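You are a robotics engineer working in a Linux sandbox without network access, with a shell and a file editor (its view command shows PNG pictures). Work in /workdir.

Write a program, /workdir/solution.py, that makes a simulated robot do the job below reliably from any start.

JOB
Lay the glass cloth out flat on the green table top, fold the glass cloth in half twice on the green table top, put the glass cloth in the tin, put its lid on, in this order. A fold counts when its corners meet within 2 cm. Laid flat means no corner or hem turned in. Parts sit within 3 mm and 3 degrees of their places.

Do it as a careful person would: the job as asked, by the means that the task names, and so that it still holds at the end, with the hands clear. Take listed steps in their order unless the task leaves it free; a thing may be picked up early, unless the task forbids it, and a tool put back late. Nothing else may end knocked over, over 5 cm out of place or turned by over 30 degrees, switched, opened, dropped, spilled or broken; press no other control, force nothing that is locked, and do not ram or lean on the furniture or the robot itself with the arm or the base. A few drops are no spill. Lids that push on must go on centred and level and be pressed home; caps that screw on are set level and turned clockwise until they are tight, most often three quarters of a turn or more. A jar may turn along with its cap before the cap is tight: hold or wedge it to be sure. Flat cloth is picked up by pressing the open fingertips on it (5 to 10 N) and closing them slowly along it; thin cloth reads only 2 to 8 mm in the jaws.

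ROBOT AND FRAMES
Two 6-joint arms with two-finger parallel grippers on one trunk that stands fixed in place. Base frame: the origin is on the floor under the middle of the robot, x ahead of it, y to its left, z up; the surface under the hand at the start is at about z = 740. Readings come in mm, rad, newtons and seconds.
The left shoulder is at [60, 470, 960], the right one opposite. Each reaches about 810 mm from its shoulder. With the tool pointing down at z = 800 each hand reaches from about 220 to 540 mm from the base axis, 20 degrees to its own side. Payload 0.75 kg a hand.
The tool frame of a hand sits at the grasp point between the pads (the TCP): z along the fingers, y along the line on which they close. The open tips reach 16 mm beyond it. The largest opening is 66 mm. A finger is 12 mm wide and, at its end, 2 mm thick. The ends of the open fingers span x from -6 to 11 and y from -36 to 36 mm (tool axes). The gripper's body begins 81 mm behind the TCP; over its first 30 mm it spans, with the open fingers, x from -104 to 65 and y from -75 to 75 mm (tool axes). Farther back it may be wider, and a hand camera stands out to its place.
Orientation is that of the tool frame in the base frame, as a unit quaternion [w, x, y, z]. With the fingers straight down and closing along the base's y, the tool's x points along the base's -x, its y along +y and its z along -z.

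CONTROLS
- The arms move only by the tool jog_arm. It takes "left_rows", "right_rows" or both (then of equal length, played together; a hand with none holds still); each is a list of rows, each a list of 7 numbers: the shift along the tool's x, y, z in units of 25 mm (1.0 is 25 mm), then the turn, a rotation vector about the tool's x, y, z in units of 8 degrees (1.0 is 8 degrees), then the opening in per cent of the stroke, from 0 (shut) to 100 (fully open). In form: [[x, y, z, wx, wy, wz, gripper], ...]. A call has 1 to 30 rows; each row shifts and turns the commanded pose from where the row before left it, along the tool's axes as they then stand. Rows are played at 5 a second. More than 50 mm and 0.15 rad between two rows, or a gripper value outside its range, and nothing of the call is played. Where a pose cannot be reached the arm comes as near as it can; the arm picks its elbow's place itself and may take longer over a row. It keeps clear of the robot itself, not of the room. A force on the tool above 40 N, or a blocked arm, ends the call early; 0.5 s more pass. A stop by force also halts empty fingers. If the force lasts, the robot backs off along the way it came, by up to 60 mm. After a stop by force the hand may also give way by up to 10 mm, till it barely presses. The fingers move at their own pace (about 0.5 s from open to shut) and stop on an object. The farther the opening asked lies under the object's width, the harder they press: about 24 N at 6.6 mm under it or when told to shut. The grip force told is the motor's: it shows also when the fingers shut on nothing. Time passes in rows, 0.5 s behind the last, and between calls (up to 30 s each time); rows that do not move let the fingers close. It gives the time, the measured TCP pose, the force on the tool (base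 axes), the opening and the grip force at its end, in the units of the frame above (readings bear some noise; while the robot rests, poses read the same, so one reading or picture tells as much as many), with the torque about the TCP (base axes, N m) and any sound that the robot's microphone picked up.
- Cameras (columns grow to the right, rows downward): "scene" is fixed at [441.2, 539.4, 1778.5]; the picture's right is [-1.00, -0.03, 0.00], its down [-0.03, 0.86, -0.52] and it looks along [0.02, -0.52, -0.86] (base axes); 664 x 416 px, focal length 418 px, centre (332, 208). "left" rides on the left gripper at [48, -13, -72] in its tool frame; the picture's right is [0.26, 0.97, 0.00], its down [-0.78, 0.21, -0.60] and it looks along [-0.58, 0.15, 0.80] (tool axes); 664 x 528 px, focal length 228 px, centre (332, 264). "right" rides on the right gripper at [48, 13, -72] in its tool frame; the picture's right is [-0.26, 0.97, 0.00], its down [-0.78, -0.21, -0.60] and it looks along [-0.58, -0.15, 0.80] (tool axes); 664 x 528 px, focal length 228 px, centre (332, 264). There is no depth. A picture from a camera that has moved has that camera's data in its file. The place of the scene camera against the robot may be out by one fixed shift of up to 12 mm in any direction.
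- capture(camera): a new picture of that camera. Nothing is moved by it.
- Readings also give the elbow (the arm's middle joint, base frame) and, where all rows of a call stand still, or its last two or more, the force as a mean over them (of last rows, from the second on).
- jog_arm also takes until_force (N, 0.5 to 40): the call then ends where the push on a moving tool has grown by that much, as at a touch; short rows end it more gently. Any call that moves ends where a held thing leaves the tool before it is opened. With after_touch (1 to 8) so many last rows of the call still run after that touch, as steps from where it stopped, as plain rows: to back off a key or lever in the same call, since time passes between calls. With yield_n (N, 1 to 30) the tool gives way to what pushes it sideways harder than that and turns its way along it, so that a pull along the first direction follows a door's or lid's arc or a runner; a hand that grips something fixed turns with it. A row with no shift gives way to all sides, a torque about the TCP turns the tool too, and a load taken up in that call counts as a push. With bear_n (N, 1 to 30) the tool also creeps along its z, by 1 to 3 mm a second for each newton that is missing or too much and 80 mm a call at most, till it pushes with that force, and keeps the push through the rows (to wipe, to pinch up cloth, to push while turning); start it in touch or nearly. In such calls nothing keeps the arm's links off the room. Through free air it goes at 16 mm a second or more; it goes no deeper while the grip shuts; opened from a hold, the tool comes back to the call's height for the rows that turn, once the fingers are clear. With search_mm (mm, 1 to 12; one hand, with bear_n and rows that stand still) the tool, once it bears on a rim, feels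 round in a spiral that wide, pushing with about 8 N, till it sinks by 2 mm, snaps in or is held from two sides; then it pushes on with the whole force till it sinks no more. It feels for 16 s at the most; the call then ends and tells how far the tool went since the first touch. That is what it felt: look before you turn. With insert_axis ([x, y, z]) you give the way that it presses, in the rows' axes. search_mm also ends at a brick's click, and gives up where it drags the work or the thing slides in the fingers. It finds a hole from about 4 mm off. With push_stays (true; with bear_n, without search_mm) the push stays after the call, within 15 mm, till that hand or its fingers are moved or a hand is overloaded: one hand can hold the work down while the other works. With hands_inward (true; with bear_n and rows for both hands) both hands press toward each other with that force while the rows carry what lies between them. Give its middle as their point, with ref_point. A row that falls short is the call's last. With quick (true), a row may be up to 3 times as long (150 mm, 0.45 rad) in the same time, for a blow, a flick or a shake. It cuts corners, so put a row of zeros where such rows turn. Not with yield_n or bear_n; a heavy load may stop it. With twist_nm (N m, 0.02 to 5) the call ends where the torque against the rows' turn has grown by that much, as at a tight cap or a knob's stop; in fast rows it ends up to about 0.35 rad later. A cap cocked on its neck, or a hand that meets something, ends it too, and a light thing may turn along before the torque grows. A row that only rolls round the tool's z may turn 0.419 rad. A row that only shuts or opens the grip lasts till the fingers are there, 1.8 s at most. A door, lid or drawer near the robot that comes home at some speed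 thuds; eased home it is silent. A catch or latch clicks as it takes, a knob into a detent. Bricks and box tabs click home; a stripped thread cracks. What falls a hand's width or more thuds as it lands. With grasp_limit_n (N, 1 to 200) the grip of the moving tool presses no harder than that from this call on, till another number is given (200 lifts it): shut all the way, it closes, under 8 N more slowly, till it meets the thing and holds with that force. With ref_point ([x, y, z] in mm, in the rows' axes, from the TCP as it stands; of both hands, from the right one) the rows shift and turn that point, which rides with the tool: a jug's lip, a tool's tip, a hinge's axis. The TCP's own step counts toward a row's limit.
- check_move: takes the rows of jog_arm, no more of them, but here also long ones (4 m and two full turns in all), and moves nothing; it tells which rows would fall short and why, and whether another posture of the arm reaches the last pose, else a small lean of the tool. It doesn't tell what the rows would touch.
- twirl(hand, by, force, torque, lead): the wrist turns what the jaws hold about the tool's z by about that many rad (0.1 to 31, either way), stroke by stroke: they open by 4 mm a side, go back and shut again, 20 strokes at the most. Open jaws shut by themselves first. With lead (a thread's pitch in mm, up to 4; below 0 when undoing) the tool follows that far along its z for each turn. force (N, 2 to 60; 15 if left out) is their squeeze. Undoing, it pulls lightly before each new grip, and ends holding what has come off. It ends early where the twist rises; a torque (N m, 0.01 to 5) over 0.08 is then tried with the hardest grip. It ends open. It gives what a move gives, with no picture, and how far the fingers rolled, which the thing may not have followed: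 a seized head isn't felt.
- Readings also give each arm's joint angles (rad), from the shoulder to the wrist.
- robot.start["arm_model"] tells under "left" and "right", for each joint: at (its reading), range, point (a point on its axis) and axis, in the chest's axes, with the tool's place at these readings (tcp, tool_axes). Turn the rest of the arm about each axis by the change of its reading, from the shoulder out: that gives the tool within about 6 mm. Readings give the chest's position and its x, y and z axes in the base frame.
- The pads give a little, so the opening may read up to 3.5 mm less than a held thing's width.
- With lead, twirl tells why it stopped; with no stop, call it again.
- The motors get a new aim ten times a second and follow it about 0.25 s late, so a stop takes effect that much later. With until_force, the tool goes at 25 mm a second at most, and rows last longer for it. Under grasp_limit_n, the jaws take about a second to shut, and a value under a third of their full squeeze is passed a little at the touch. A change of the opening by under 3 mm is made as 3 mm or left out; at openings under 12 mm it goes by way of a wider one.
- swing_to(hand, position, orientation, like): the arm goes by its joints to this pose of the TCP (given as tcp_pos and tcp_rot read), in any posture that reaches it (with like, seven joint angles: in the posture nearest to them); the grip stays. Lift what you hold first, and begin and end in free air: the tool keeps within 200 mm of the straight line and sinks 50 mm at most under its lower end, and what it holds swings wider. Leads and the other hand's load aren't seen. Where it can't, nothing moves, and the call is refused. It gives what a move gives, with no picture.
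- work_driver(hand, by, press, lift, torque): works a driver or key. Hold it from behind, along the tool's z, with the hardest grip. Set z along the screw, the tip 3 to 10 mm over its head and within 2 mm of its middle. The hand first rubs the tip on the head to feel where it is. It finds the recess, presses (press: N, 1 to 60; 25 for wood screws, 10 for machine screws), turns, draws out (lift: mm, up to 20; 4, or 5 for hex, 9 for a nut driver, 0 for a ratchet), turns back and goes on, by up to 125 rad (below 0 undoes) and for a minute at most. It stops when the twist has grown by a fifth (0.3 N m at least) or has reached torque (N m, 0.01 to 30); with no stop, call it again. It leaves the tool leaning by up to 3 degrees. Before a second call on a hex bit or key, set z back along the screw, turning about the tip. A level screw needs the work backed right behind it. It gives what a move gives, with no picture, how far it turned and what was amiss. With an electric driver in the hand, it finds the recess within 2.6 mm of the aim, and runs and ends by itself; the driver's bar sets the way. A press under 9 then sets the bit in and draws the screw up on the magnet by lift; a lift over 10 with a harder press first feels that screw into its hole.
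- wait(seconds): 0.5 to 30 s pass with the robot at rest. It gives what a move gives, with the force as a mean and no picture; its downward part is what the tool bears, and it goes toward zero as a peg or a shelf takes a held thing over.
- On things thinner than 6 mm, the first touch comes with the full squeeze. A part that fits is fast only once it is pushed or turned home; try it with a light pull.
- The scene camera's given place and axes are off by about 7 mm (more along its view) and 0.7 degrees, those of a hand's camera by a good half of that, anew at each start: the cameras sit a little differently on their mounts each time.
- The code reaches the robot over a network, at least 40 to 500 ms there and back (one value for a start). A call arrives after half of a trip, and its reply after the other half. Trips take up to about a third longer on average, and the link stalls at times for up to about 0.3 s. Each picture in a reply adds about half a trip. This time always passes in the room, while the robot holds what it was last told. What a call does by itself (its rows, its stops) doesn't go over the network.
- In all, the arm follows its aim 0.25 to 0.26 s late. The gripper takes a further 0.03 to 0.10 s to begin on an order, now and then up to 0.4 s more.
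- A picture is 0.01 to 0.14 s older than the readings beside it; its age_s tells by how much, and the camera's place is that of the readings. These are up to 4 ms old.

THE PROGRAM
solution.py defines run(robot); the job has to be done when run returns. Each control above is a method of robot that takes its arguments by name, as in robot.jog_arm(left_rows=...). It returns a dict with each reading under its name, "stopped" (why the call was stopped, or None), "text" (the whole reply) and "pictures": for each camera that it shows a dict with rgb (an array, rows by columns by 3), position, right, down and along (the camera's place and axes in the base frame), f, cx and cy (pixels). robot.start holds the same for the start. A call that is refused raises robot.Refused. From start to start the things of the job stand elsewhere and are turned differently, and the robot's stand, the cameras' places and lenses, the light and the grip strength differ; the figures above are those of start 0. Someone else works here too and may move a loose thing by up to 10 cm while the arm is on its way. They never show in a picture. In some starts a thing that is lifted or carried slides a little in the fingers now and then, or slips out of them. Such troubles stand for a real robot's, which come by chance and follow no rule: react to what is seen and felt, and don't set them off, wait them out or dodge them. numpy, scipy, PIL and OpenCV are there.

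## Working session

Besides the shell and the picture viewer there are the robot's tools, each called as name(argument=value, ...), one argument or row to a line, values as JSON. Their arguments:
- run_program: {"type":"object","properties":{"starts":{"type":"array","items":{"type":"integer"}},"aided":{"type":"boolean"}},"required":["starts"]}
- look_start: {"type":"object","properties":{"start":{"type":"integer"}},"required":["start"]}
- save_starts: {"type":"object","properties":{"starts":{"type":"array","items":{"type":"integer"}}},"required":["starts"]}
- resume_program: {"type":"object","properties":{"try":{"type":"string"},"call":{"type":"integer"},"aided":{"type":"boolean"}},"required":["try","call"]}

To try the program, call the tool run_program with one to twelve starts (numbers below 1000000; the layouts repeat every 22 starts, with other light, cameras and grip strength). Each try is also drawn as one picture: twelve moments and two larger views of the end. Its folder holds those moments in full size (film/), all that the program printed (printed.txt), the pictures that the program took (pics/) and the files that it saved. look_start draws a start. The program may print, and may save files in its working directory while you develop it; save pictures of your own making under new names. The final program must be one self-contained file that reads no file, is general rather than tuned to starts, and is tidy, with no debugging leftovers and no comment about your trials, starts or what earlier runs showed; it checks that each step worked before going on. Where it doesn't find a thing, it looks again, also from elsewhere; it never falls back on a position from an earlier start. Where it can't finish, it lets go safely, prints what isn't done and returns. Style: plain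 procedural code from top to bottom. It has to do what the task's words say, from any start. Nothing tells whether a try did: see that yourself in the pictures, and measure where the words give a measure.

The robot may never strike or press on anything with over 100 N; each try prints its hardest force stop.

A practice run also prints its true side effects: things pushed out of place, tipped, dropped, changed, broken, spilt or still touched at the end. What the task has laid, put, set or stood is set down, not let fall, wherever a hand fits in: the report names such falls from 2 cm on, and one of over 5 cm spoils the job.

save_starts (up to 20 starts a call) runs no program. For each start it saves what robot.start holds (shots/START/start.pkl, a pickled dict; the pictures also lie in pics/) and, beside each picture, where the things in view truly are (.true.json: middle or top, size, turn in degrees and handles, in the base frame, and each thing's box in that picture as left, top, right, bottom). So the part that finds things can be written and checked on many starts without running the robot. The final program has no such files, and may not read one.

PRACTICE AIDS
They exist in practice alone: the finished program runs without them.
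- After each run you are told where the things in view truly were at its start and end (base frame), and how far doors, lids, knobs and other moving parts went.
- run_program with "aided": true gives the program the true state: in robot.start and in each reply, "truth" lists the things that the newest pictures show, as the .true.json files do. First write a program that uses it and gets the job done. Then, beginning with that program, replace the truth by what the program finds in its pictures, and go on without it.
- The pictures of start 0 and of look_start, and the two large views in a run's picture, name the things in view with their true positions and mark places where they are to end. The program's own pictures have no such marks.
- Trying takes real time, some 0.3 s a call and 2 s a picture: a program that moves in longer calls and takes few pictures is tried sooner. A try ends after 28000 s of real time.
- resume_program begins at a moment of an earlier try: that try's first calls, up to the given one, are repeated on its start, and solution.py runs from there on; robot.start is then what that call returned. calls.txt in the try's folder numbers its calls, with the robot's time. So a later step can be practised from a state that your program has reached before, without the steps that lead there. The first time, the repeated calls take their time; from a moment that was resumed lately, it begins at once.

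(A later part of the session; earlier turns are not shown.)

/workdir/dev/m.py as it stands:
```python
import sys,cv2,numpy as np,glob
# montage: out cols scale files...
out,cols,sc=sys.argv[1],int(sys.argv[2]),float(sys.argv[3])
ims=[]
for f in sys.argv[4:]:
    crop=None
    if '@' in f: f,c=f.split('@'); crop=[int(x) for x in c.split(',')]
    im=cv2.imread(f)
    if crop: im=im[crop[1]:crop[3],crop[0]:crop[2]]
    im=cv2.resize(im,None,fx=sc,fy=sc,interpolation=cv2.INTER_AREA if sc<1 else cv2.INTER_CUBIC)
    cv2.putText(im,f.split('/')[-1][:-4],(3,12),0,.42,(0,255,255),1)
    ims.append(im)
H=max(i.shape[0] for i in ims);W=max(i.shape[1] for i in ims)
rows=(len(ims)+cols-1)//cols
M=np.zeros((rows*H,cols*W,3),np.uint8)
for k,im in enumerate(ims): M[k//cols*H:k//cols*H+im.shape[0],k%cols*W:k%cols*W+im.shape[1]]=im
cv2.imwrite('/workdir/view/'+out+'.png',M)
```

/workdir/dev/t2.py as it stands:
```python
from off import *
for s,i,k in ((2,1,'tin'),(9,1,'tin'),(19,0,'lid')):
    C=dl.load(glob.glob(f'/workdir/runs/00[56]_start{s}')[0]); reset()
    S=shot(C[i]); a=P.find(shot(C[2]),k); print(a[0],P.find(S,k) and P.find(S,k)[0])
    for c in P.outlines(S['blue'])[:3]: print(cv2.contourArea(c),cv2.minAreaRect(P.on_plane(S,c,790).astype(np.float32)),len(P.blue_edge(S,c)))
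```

```bash
cd /workdir; ls runs | tr '\n' ' '; ls runs/013_start9 | tr '\n' ' '; cat dev/fake.py dev/off.py dev/dl.py; cat /tmp/t2.py
```

```text
003_start1 004_start1 004_start10 004_start3 004_start4 005_start0 005_start1 005_start10 005_start2 005_start3 005_start4 005_start5 005_start6 005_start7 005_start8 005_start9 006_start11 006_start12 006_start13 006_start14 006_start15 006_start16 006_start17 006_start18 006_start19 006_start20 006_start21 007_start1 007_start6 007_start8 008_start0 008_start1 008_start13 008_start16 008_start18 008_start2 008_start20 008_start3 008_start4 008_start5 008_start7 008_start9 009_start3 010_start3 011_start3 012_start0 012_start1 012_start13 012_start16 012_start18 012_start2 012_start20 012_start3 012_start4 012_start5 012_start7 012_start9 013_start0 013_start1 013_start13 013_start16 013_start18 013_start2 013_start20 013_start3 013_start4 013_start5 013_start7 013_start9 014_start9 015_start9 016_start9 017_start9 018_start5 calls.txt caps.pkl d001_survey.png d002_hoverr.png d003_survey.png d004_hoverl.png d005_hoverr.png d006_rell.png d007_relr.png d008_survey.png d009_hoverl.png d010_hoverr.png d011_rell.png d012_relr.png d013_survey.png d014_hoverl.png d015_hoverr.png d016_rell.png d017_relr.png d018_flat.png d019_edgel.png d020_edger.png d021_rell.png d022_relr.png d023_fold1.png d024_edgel.png d025_edger.png d026_rell.png d027_relr.png d028_fold2.png film film.png log.txt pics printed.txt solution.py state_end.pkl state_flat.pkl state_fold1.pkl state_room.pkl import sys; sys.path.insert(0,'/workdir/dev')
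from off import *
from scipy.spatial.transform import Rotation as Rot
class Fake:
    Refused=RuntimeError
    def __init__(s,verbose=True):
        s.pose={h:(P.parking(h)[0]-P.parking(h)[1]@P.TIP,P.parking(h)[1]) for h in P.HANDS}; s.g={h:66. for h in P.HANDS}; s.t=0; s.mingap=999; s.bad=0; s.held=2.5
    def read(s):
        r={'time':s.t,'stopped':None,'text':''}
        for h,(p,R) in s.pose.items():
            x,y,z,w=Rot.from_matrix(R).as_quat(); tip=p+R@P.TIP
            r.update({h+'_tcp_pos':list(p),h+'_tcp_rot':[w,x,y,z],h+'_grip_width':s.g[h],h+'_force':[0,0,max(0,742-tip[2])*1.5]})
        return r
    def jog_arm(s,**k):
        n=max(len(v) for a,v in k.items() if a.endswith('_rows')); assert n<=30
        for i in range(n):
            for h in P.HANDS:
                if h+'_rows' in k:
                    r=np.array(k[h+'_rows'][i]); p,R=s.pose[h]
                    assert np.linalg.norm(r[:3])<=2 and np.linalg.norm(r[3:6])*8<=8.59
                    s.pose[h]=(p+R@r[:3]*25,R@Rot.from_rotvec(np.radians(r[3:6]*8)).as_matrix()); s.g[h]=max(s.held,r[6]*.66)
                    p,R=s.pose[h]
                    if not P.within_reach(h,p+R@P.TIP,R,-8) or not P.clear_of_things(p+R@P.TIP+[3,0,8],R): s.bad+=1; s.where=(h,p+R@P.TIP,P.within_reach(h,p+R@P.TIP,R,-8))
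            s.mingap=min(s.mingap,P.gap_between(*[P.arm_balls(h,p+R@P.TIP,R) for h,(p,R) in s.pose.items()]))
        s.t+=n*.2+.7
        return s.read()
    def report(s,tag):
        print('%-8s t %.0f gap %.0f bad %d'%(tag,s.t,s.mingap,s.bad),s.where if s.bad else '',' | '.join(show(*P.aim_of(h)) for h in P.HANDS)); s.mingap=999; s.bad=0
def show(p,R): return '(%.0f %.0f %.0f) h%.0f t%.0f'%(*p,P.bearing(-R[:,0]),np.degrees(np.arcsin(-R[2,0])))
CONF={-35:0,65:33,-135:-88,-85:-42,165:138}
def setup(y0):
    reset(); f=Fake(); S=P.state
    S.update(robot=f,readings=f.read(),tin=np.array([410.,y0-345,0]),middle=CONF[y0],lid=np.array([450,min(y0+378,CONF[y0]+377),0.]),top=np.array([[220.,y0-490],[920,y0+490]]))
    S['aim']={h:P.read_pose(h) for h in P.HANDS}; S['opening']={h:100. for h in P.HANDS}
    P.PRESS_PICS=False; P.held_closeups=lambda *a:None; P.snap=lambda *a:None; P.edge_below=lambda h,c:c; P.true_cloth=lambda *a:None; P.corner_below=lambda h,c:c
    return f
def corner(x,y,inw,i=0): return dict(place=np.array([x,y],float),inward=inw,angles=np.array([95,92,90.]),index=i)
def rect(x0,x1,y0,y1):
    o=np.vstack([np.linspace(a,b,int(np.linalg.norm(np.subtract(a,b))),endpoint=False) for a,b in(((x0,y0),(x1,y0)),((x1,y0),(x1,y1)),((x1,y1),(x0,y1)),((x0,y1),(x0,y0)))])
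    return dict(outline=o,seen=np.ones(len(o),bool),centre=o.mean(0),area=(x1-x0)*(y1-y0))
# offline helpers
import os,sys,glob,pickle
os.environ['DLOG']='/tmp/dlog.txt'; os.environ['DPRE']='/tmp/dd/d'
os.system('rm -rf /tmp/dd /tmp/dlog.txt; mkdir -p /tmp/dd')
sys.path.insert(0,'/workdir/dev')
import numpy as np, cv2, dl
import sol as P
np.set_printoptions(suppress=True,linewidth=200,precision=1)
def reset():
    P.state.clear()
    P.state.update({'shoulder':{'left':np.array([60.,470,960]),'right':np.array([60.,-470,960])},'offsets':{c:np.zeros(6) for c in('scene','left','right')},'mount':{h:np.zeros(3) for h in P.HANDS},'mounts seen':{h:[] for h in P.HANDS},'table colour':{},'sightings':[]})
def shot(c,cal=False):
    P.state['readings']=c['read']
    s=P.prepare(c['cam'],c['pic'])
    if cal:
        P.state['offsets']=c['cal']['offsets']; P.state['mount']=dict(c['cal']['mount'])
        for k in('tin','top'):
            if c['cal'].get(k) is not None: P.state[k]=c['cal'][k]
    for t in c['truth'] or []:
        if 'centre' in t: P._D['truth'][t['name']]=t
    return s
def sheet(out,cols=6,sc=1.,pat='/tmp/dd/d*.png'):
    ims=[cv2.imread(f) for f in sorted(glob.glob(pat))]
    dl.grid([cv2.resize(i,None,fx=sc,fy=sc,interpolation=cv2.INTER_AREA)[...,::-1] for i in ims],cols,out)
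import pickle,glob,cv2,numpy as np,json,os
from scipy.spatial.transform import Rotation as Rot
def load(run):
    caps=pickle.load(open(run+'/caps.pkl','rb'))
    fs=sorted(f for f in glob.glob(run+'/pics/*.png') if not os.path.basename(f).startswith('000_'))
    for c,f in zip(caps,fs):
        assert f.endswith(c['cam']+'.png'),(f,c['cam'])
        c['pic']['rgb']=cv2.imread(f)[...,::-1].copy(); c['file']=f
    return caps
def camR(p): return np.array([p['right'],p['down'],p['along']]).T
def proj(p,X):
    q=(np.atleast_2d(X)-p['position'])@camR(p); return q[:,:2]/q[:,2:]*p['f']+[p['cx'],p['cy']]
def thing(c,name):
    for t in c['truth']:
        if t['name']==name and 'centre' in t: return t
def grid(ims,cols,out):
    H=max(i.shape[0] for i in ims);W=max(i.shape[1] for i in ims)
    M=np.zeros(((len(ims)+cols-1)//cols*H,cols*W,3),np.uint8)
    for k,im in enumerate(ims): M[k//cols*H:k//cols*H+im.shape[0],k%cols*W:k%cols*W+im.shape[1]]=im
    cv2.imwrite('/workdir/view/'+out+'.png',M[...,::-1])
def rough_cloth(rgb):
    f=cv2.GaussianBlur(rgb.astype(np.float32),(0,0),0.8)+4
    L=np.log(f); g=L[...,1]-(L[...,0]+L[...,2])/2; b=L[...,2]-L[...,0]
    gm=np.median(g[g>0.18]); v=np.median(f[...,1][g>0.18])
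    return ((g<gm*.5)&(b<0.3)&(f.max(2)>0.5*v)).astype(np.uint8)
import sys,os; sys.path.insert(0,'/workdir/dev'); os.environ['DLOG']='/tmp/log.txt'
import fake, sol as S, numpy as np
def d(a): return 'hd %4.0f tl %3.0f'%(S.bearing(-a[:,0]),np.degrees(np.arcsin(-a[2,0])))
for y0,m in((-35,0),(-135,-60),(165,138)):
  f=fake.setup(y0)
  for al in (0,20,30,45):
   for sg in (1,-1):
    if al==0 and sg<0: continue
    a=sg*al; u=S.direction(a); cx=245+86*np.cos(np.radians(al))+173*np.sin(np.radians(al))
    for cy in (m,):
      c=np.array([cx,cy]); out=[]
      for near in S.HANDS:
        spots={near:dict(place=c-86*u,inset=9*u,closing=a+90,care=1.),S.OTHER[near]:dict(place=c+86*u,inset=-9*u,closing=a+90,care=1.)}
        tips={h:S.at(s['place']+s['inset'],740) for h,s in spots.items()}
        ways={h:S.postures(h,tips[h],s['closing']+90,lambda turn,tilt:(tilt**2/30+.3*abs(tilt)+abs(S.wrapped(turn,180))),40,10) for h,s in spots.items()}
        p=S.keep_apart(tips,ways)
        if p: out.append((p[1],'near '+near,'L',d(p[0]['left']),'R',d(p[0]['right'])))
      print(y0,a,c.round(),min(out) if out else None)
```

View /workdir/start0/pics/000_scene.png

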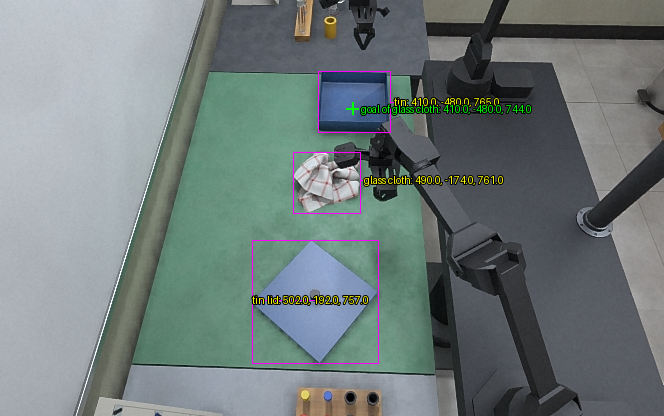

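```bash
cd /workdir; python3 dev/m.py a 6 0.8 runs/013_start{9,7,3,5}/d0*_{flat,fold1,fold2}.png; cat dev/x5.py dev/x6.py; grep -v '  \.' runs/013_start9/log.txt | tail -42 | cut -c1-170
```

```text
FLAT_TRIES=8; PRESS_PICS=False
def round_hook(attempt,faults): return faults
# style, opening, inset, force, roll, closing rows
VS=[(('scoop',40,12,5,8,1),('fin',60,14,12,0,12)),
    (('scoop',60,22,10,5,12),('scoop',40,10,8,15,8)),
    (('fin',44,12,20,0,1),('scoop',60,15,8,25,12)),
    (('fin',66,5,6,0,14),('scoop',30,6,8,8,6))]
def xpinch(spots,axes,P):
    def descend(places, **options):
        follow({hand: [(at(place + 9 * direction(azimuth(hand, place) + 90), TABLE + 38+up[hand]), axes[hand], spots[hand]["opening"]),
                       (at(place, TABLE + 20+up[hand]), None, None), (at(place, TABLE + 9+up[hand]), None, None)]
                for hand, place in places.items()}, speed=130, **options)
    up={h:abs(axes[h][2,1])*spots[h]['opening']/2 for h in spots}
    aims = {hand: spot["place"] + spot["inset"] for hand, spot in spots.items()}
    descend(aims)
    places = {hand: 2 * aim - pose_of(hand)[0][:2] for hand, aim in aims.items()}
    descend(places, rest=3)
    free = {hand: upward_force(hand) for hand in places}
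    spring = {hand: (np.linalg.norm(place - state["shoulder"][hand][:2]) / 430) ** 2 for hand, place in places.items()}
    depths = {hand: P[hand][3] * (0.25 + spring[hand]) - 2 for hand in places}
    move({hand: (at(places[hand], TABLE - depths[hand]+up[hand]), None, None) for hand in places}, speed=50, rest=3)
    note("pressed", {hand: (pose_of(hand)[0] - at(aims[hand], TABLE), upward_force(hand) - free[hand], np.degrees(np.arcsin(pose_of(hand)[1][2,1])),np.degrees(np.arcsin(axes[hand][2,1]))) for hand, place in places.items()})
    [snap(h) for h in spots]
    n=max(P[h][5] for h in spots)
    paths={}
    for h in spots:
        paths[h]=[]
        for k in range(1,n+1):
            s=max(0,1-k/P[h][5]); w=spots[h]['opening']*s
            paths[h].append((at(places[h],TABLE-depths[h]+up[h]*s),None,w if w>=12 else 0))
    follow(paths,rest=3)
    note('closed',{h:(pose_of(h)[0] - at(aims[h], TABLE),grip_width(h)) for h in spots})
    [snap(h) for h in spots]
def run(robot):
    resume(robot,'/workdir/runs/013_start9/state_fold1.pkl')
    k=variant(NAME); P=dict(zip(HANDS,VS[k%len(VS)])); note('P',P)
    c=true_cloth('start',True)
    a,b=c[3][:2],c[2][:2]; u=unit(b-a)
    spots={}
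    for h,p in (('left',a+45*u),('right',b-45*u)):
        st,op,ins,F,roll,n=P[h]
        spots[h]=dict(place=p,inward=180.,care=1.,closing=180. if st=='scoop' else 90.,opening=float(op),inset=ins*direction(180))
    axes=plan_pinch(spots)
    for h in HANDS: axes[h]=Rotation.from_euler('y',P[h][4],degrees=True).as_matrix()@axes[h]
    travel({h:over(spots[h],axes[h]) for h in spots},height=865.)
    spots={h:edge_below(h,s) for h,s in spots.items()}
    xpinch(spots,axes,P)
    move({h:(at(aim_of(h)[0],TABLE+130)-[30,SIDE[h]*10,0],None,None) for h in HANDS},speed=100,rest=2)
    [snap(h) for h in spots]
    c=true_cloth('lifted',True)
    print('RESULT',P,'left',grip_width('left'),c[[3,0],2],'right',grip_width('right'),c[[2,1],2])
NAME='two'

FLAT_TRIES=8; PRESS_PICS=False
def extra(r):
    print('   keys',[k for k in r if not k.startswith(('left_','right_','chest')) and k not in('time','text','pictures')], r['stopped'])
    print('   text',[l for l in r['text'].split('\n') if not l.startswith(('left_','right_','chest','time'))])
def lag(tag):
    print(tag,'t',state['readings']['time'],pose_of('right')[0].round(1),(pose_of('right')[0]-aim_of('right')[0]).round(1)); extra(state['readings'])
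def swing(hand):
    tcp,axes=state['aim'][hand]; x,y,z,w=Rotation.from_matrix(axes).as_quat()
    for like in (list(state['readings'][hand+'_joint angles']),):
        try: state['readings']=state['robot'].swing_to(hand=hand,position=[float(v) for v in tcp],orientation=[w,x,y,z],like=like)
        except state['robot'].Refused as e: print('refused',e)
def run(robot):
    begin(robot)
    park(HANDS); lag('parked')
    move({'right':(np.array([215.,-137,860]),tool_axes(0),None)}); lag('above')
    print(robot.check_move(right_rows=[[0,0,1,0,0,0,100]]*5)['text'][-600:])
    move({'right':(np.array([215.,-137,745]),None,None)}); lag('down')
    move({'right':(np.array([215.,-137,860]),None,None)}); lag('up')
    swing('right'); lag('swung')
    move({'right':(np.array([215.,-137,870]),None,None)}); lag('up')
    move({'right':(np.array([560.,-137,870]),None,None)}); lag('far')
    move({'right':(np.array([560.,-137,950]),None,None)}); lag('far')
    move({'right':(np.array([585.,-137,950]),None,None)}); lag('far2')
    move({'right':(np.array([400.,-137,900]),None,None)}); lag('back')
    swing('right'); lag('swung')
    for y in (0,-137,-300):
      for x in (200,215,230,245):
        move({'right':(np.array([x,y,900.]),tool_axes(0),None)}); swing('right')
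        t=robot.check_move(right_rows=[[0,0,.4,0,0,0,100]]*19)['text']; print(x,y,t[-260:].replace('\n','|'))
167.8 options ((2.35 [275.9 94.8] [277.3 -246.2]) (12.1 [626.7 89.9] [629.6 -252.4]) (23.5 [275.9 94.8] [626.7 89.9]))
173.9 corner left [275.9 94.8] place=[278.7 99.2] inward=-42.0 index=372 angles=[104.8 93.7 91.2]
173.9 corner right [277.3 -246.2] place=[280.5 -249.7] inward=43.2 index=449 angles=[106.2 101.2 98.0]
179.0 landing left=[-1.94 0.37 14.6] right=[-2.26 1.14 12.4]
180.9 pressed left=([6.3 -2.14 3.00] 3.5) right=([5.7 1.71 2.53] 8.3)
182.6 pressed left=([7.0 -3.6 2.61] 10.0) right=([5.8 1.71 2.43] 8.5)
192.7 span 283.0 281.1 1.93
194.0 span 295.0 290.1 4.9
195.2 span 307.0 304.6 2.42
196.3 span 319.0 312.2 6.8
197.5 span 331.0 327.2 3.8
198.8 span 343.0 338.6 4.4
200.1 span 355.0 341.0 14.0
200.1 lay 700 254.0
202.9 TRUE hang open 0.14 top 1144.0 ((694 90 1121) (692 -243 1126) (744 -226 793) (722 120 835))
214.3 TRUE rel open 1.00 top 751.0 ((246 92 744) (252 -254 751) (606 -254 748) (595 99 750))
220.1 TRUE survey open 1.00 top 751.0 ((246 92 744) (252 -254 751) (606 -254 748) (595 99 750))
220.1 hem [606.3 -252.7] 348.0 -1.83 2.79 [86.0 91.8 90.8]
220.1 hem [597.4 95.2] 354.9 0.00 6.1 [98.2 96.2 97.4]
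220.1 hem [242.5 87.1] 342.7 -2.88 1.44 [94.8 90.9 94.9]
220.1 hem [247.1 -255.6] 359.2 0.00 5.5 [98.2 97.9 96.2]
220.1 ROUND 4 area 1.05 
220.1 VAR along=13 across=9 opening=32 release=1
220.1 STATE flat
224.3 edge left [420.0 91.1] [418.9 97.0]
224.3 edge right [426.3 -253.8] [425.9 -258.1]
229.4 landing left=[0.30 -0.41 12.6] right=[0.15 1.76 11.3]
231.3 pressed left=([5.3 -1.58 3.9] 8.3) right=([4.3 3.1 2.44] 6.6)
245.6 TRUE fold hang open 0.07 top 957.0 ((455 95 782) (451 -250 781) (467 -256 777) (484 94 783))
257.5 TRUE rel open 0.50 top 754.0 ((428 94 745) (437 -258 741) (441 -260 748) (432 93 753))
257.5 FOLD1 scoop=False True
261.4 TRUE survey open 0.50 top 754.0 ((428 94 745) (437 -258 741) (441 -260 748) (432 93 753))
261.4 STATE fold1
265.8 edge left [438.1 -84.8] [444.0 -83.1]
265.8 edge right [260.0 -86.9] [263.4 -87.0]
270.8 landing left=[3.2 0.72 7.8] right=[-2.85 2.74 9.3]
272.8 pressed left=([9.2 -4.5 7.4] 9.8) right=([4.7 2.79 4.2] 11.5)
282.1 TRUE fold hang open 0.17 top 949.0 ((291 -103 742) (340 -203 741) (400 -206 772) (436 -102 802))
293.9 TRUE rel open 0.30 top 779.0 ((290 -66 741) (366 -119 741) (406 -105 744) (426 -6 741))
293.9 FOLD2 True
299.2 TRUE survey open 0.30 top 779.0 ((290 -66 741) (366 -119 741) (406 -105 744) (426 -6 741))
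299.2 STATE end
```

View /workdir/view/a.png

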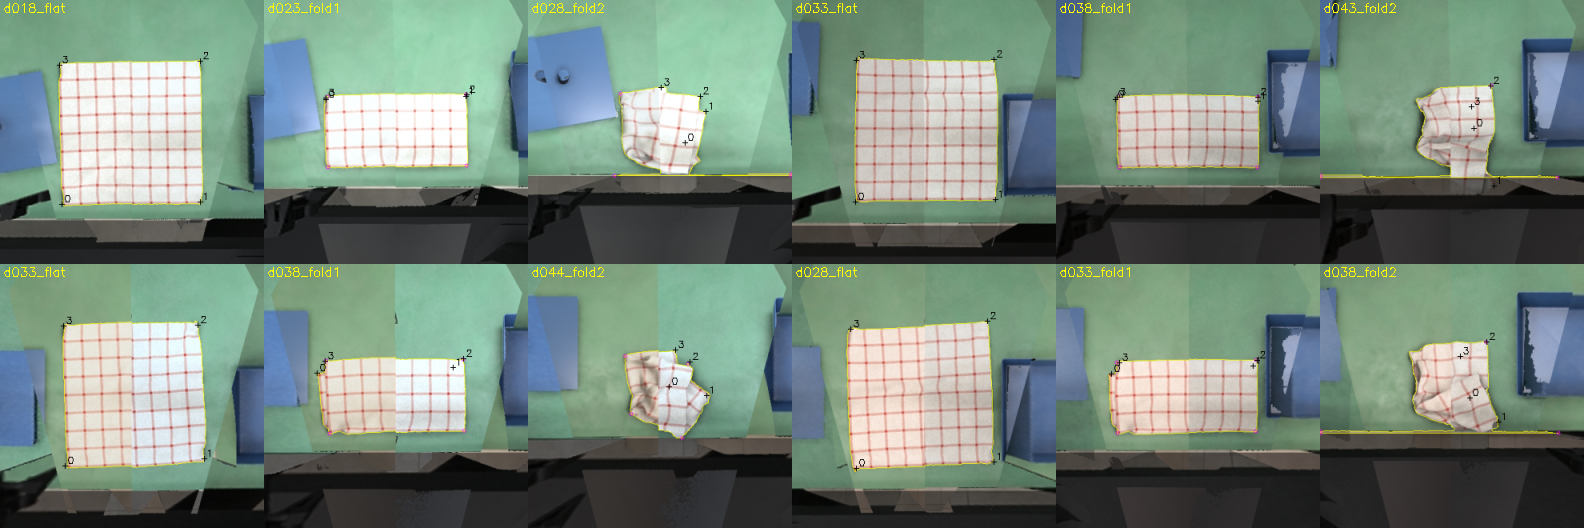

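```bash
cd /workdir; for s in 0 1 2 3 4 5 7 9 13 16 18 20; do echo "== $s"; grep -E "FOLD1|TRUE fold|UNFIN" runs/012_start$s/log.txt | cut -c1-150; done; ls dev/parts_v1; grep -n "def first_fold" -A45 runs/012_start3/solution.py | head -80
```

```text
== 0
124.8 UNFINISHED the cloth does not come to lie flat
== 1
180.1 UNFINISHED the cloth does not come to lie flat
== 2
228.5 UNFINISHED the cloth does not come to lie flat
== 3
162.1 UNFINISHED the cloth does not come to lie flat
== 4
309.1 UNFINISHED the cloth does not come to lie flat
== 5
247.3 UNFINISHED the cloth does not come to lie flat
== 7
290.9 UNFINISHED the cloth does not come to lie flat
== 9
288.5 UNFINISHED the cloth does not come to lie flat
== 13
113.6 UNFINISHED the cloth does not come to lie flat
== 16
206.3 UNFINISHED the cloth does not come to lie flat
== 18
283.8 UNFINISHED the cloth does not come to lie flat
== 20
 87.2 UNFINISHED the cloth does not come to lie flat
p1.py
p2.py
p3.py
p4.py
p5.py
p9.py
1168:def first_fold(view):
1169-    """Bring the far hem onto the near one. Returns whether both corners got there."""
1170-    corners = four_corners(view)
1171-    near = as_hem(corners["near", "left"], corners["near", "right"])
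1172-    plan = plan_pinch(near)
1173-    if plan and travel({hand: over(*aim) for hand, aim in plan[0].items()}, height=865.0):
1174-        near = {hand: corner_below(hand, corner) for hand, corner in near.items()}
1175-    if not all(near.values()) or not take_corners(as_hem(corners["far", "left"], corners["far", "right"])):
1176-        return False
1177-    starts = {hand: pose_of(hand)[0][:2] for hand in HANDS}
1178-    hem = unit(near["left"]["place"] - near["right"]["place"])
1179-    middle = (near["left"]["place"] + near["right"]["place"]) / 2 + PINCH["across"] * np.array([hem[1], -hem[0]])
1180-    ends = {hand: middle + SIDE[hand] * hem * (hands_apart() / 2 - 5) for hand in HANDS}
1181-    note("fold", starts, ends)  #D
1182-    held = carry(arch(starts, ends), 140)
1183-    home_in(ends, tolerance=2.5, tries=2)
1184-    true_cloth("folded held", True)  #D
1185-    let_go(HANDS)
1186-    return held
1187-
1188-
1189-# ---------------------------------------------------------------- the job
1190-
1191-def begin(robot):
1192-    start = robot.start
1193-    state.clear()
1194-    state.update({"robot": robot, "readings": start, "sightings": [], "table colour": {},
1195-                  "offsets": {camera: np.zeros(6) for camera in ("scene",) + HANDS},
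1196-                  "mount": {hand: np.zeros(3) for hand in HANDS},
1197-                  "mounts seen": {hand: [] for hand in HANDS}})
1198-    state["shoulder"] = {hand: np.add(start["chest position"], start["arm_model"][hand]["point"][1])
1199-                         for hand in HANDS}
1200-    state["aim"] = {hand: read_pose(hand) for hand in HANDS}
1201-    state["opening"] = {hand: 100.0 for hand in HANDS}
1202-    for hand in HANDS:
1203-        prepare(hand, start["pictures"][hand])
1204-
1205-
1206-# ---- debugging only
1207-import pickle as _pk, time as _tm, os as _os
1208-_D={'caps':[],'t0':_tm.time(),'truth':{},'log':None}
1209-def _fmt(x):
1210-    if isinstance(x,np.ndarray): return '['+' '.join(_fmt(v) for v in x)+']'
1211-    if isinstance(x,(float,np.floating)): return '%.1f'%x if abs(x)>=3 else '%.2f'%x
1212-    if isinstance(x,(list,tuple)): return '('+' '.join(_fmt(v) for v in x)+')'
1213-    if isinstance(x,dict): return ' '.join('%s=%s'%(k,_fmt(v)) for k,v in x.items())
```

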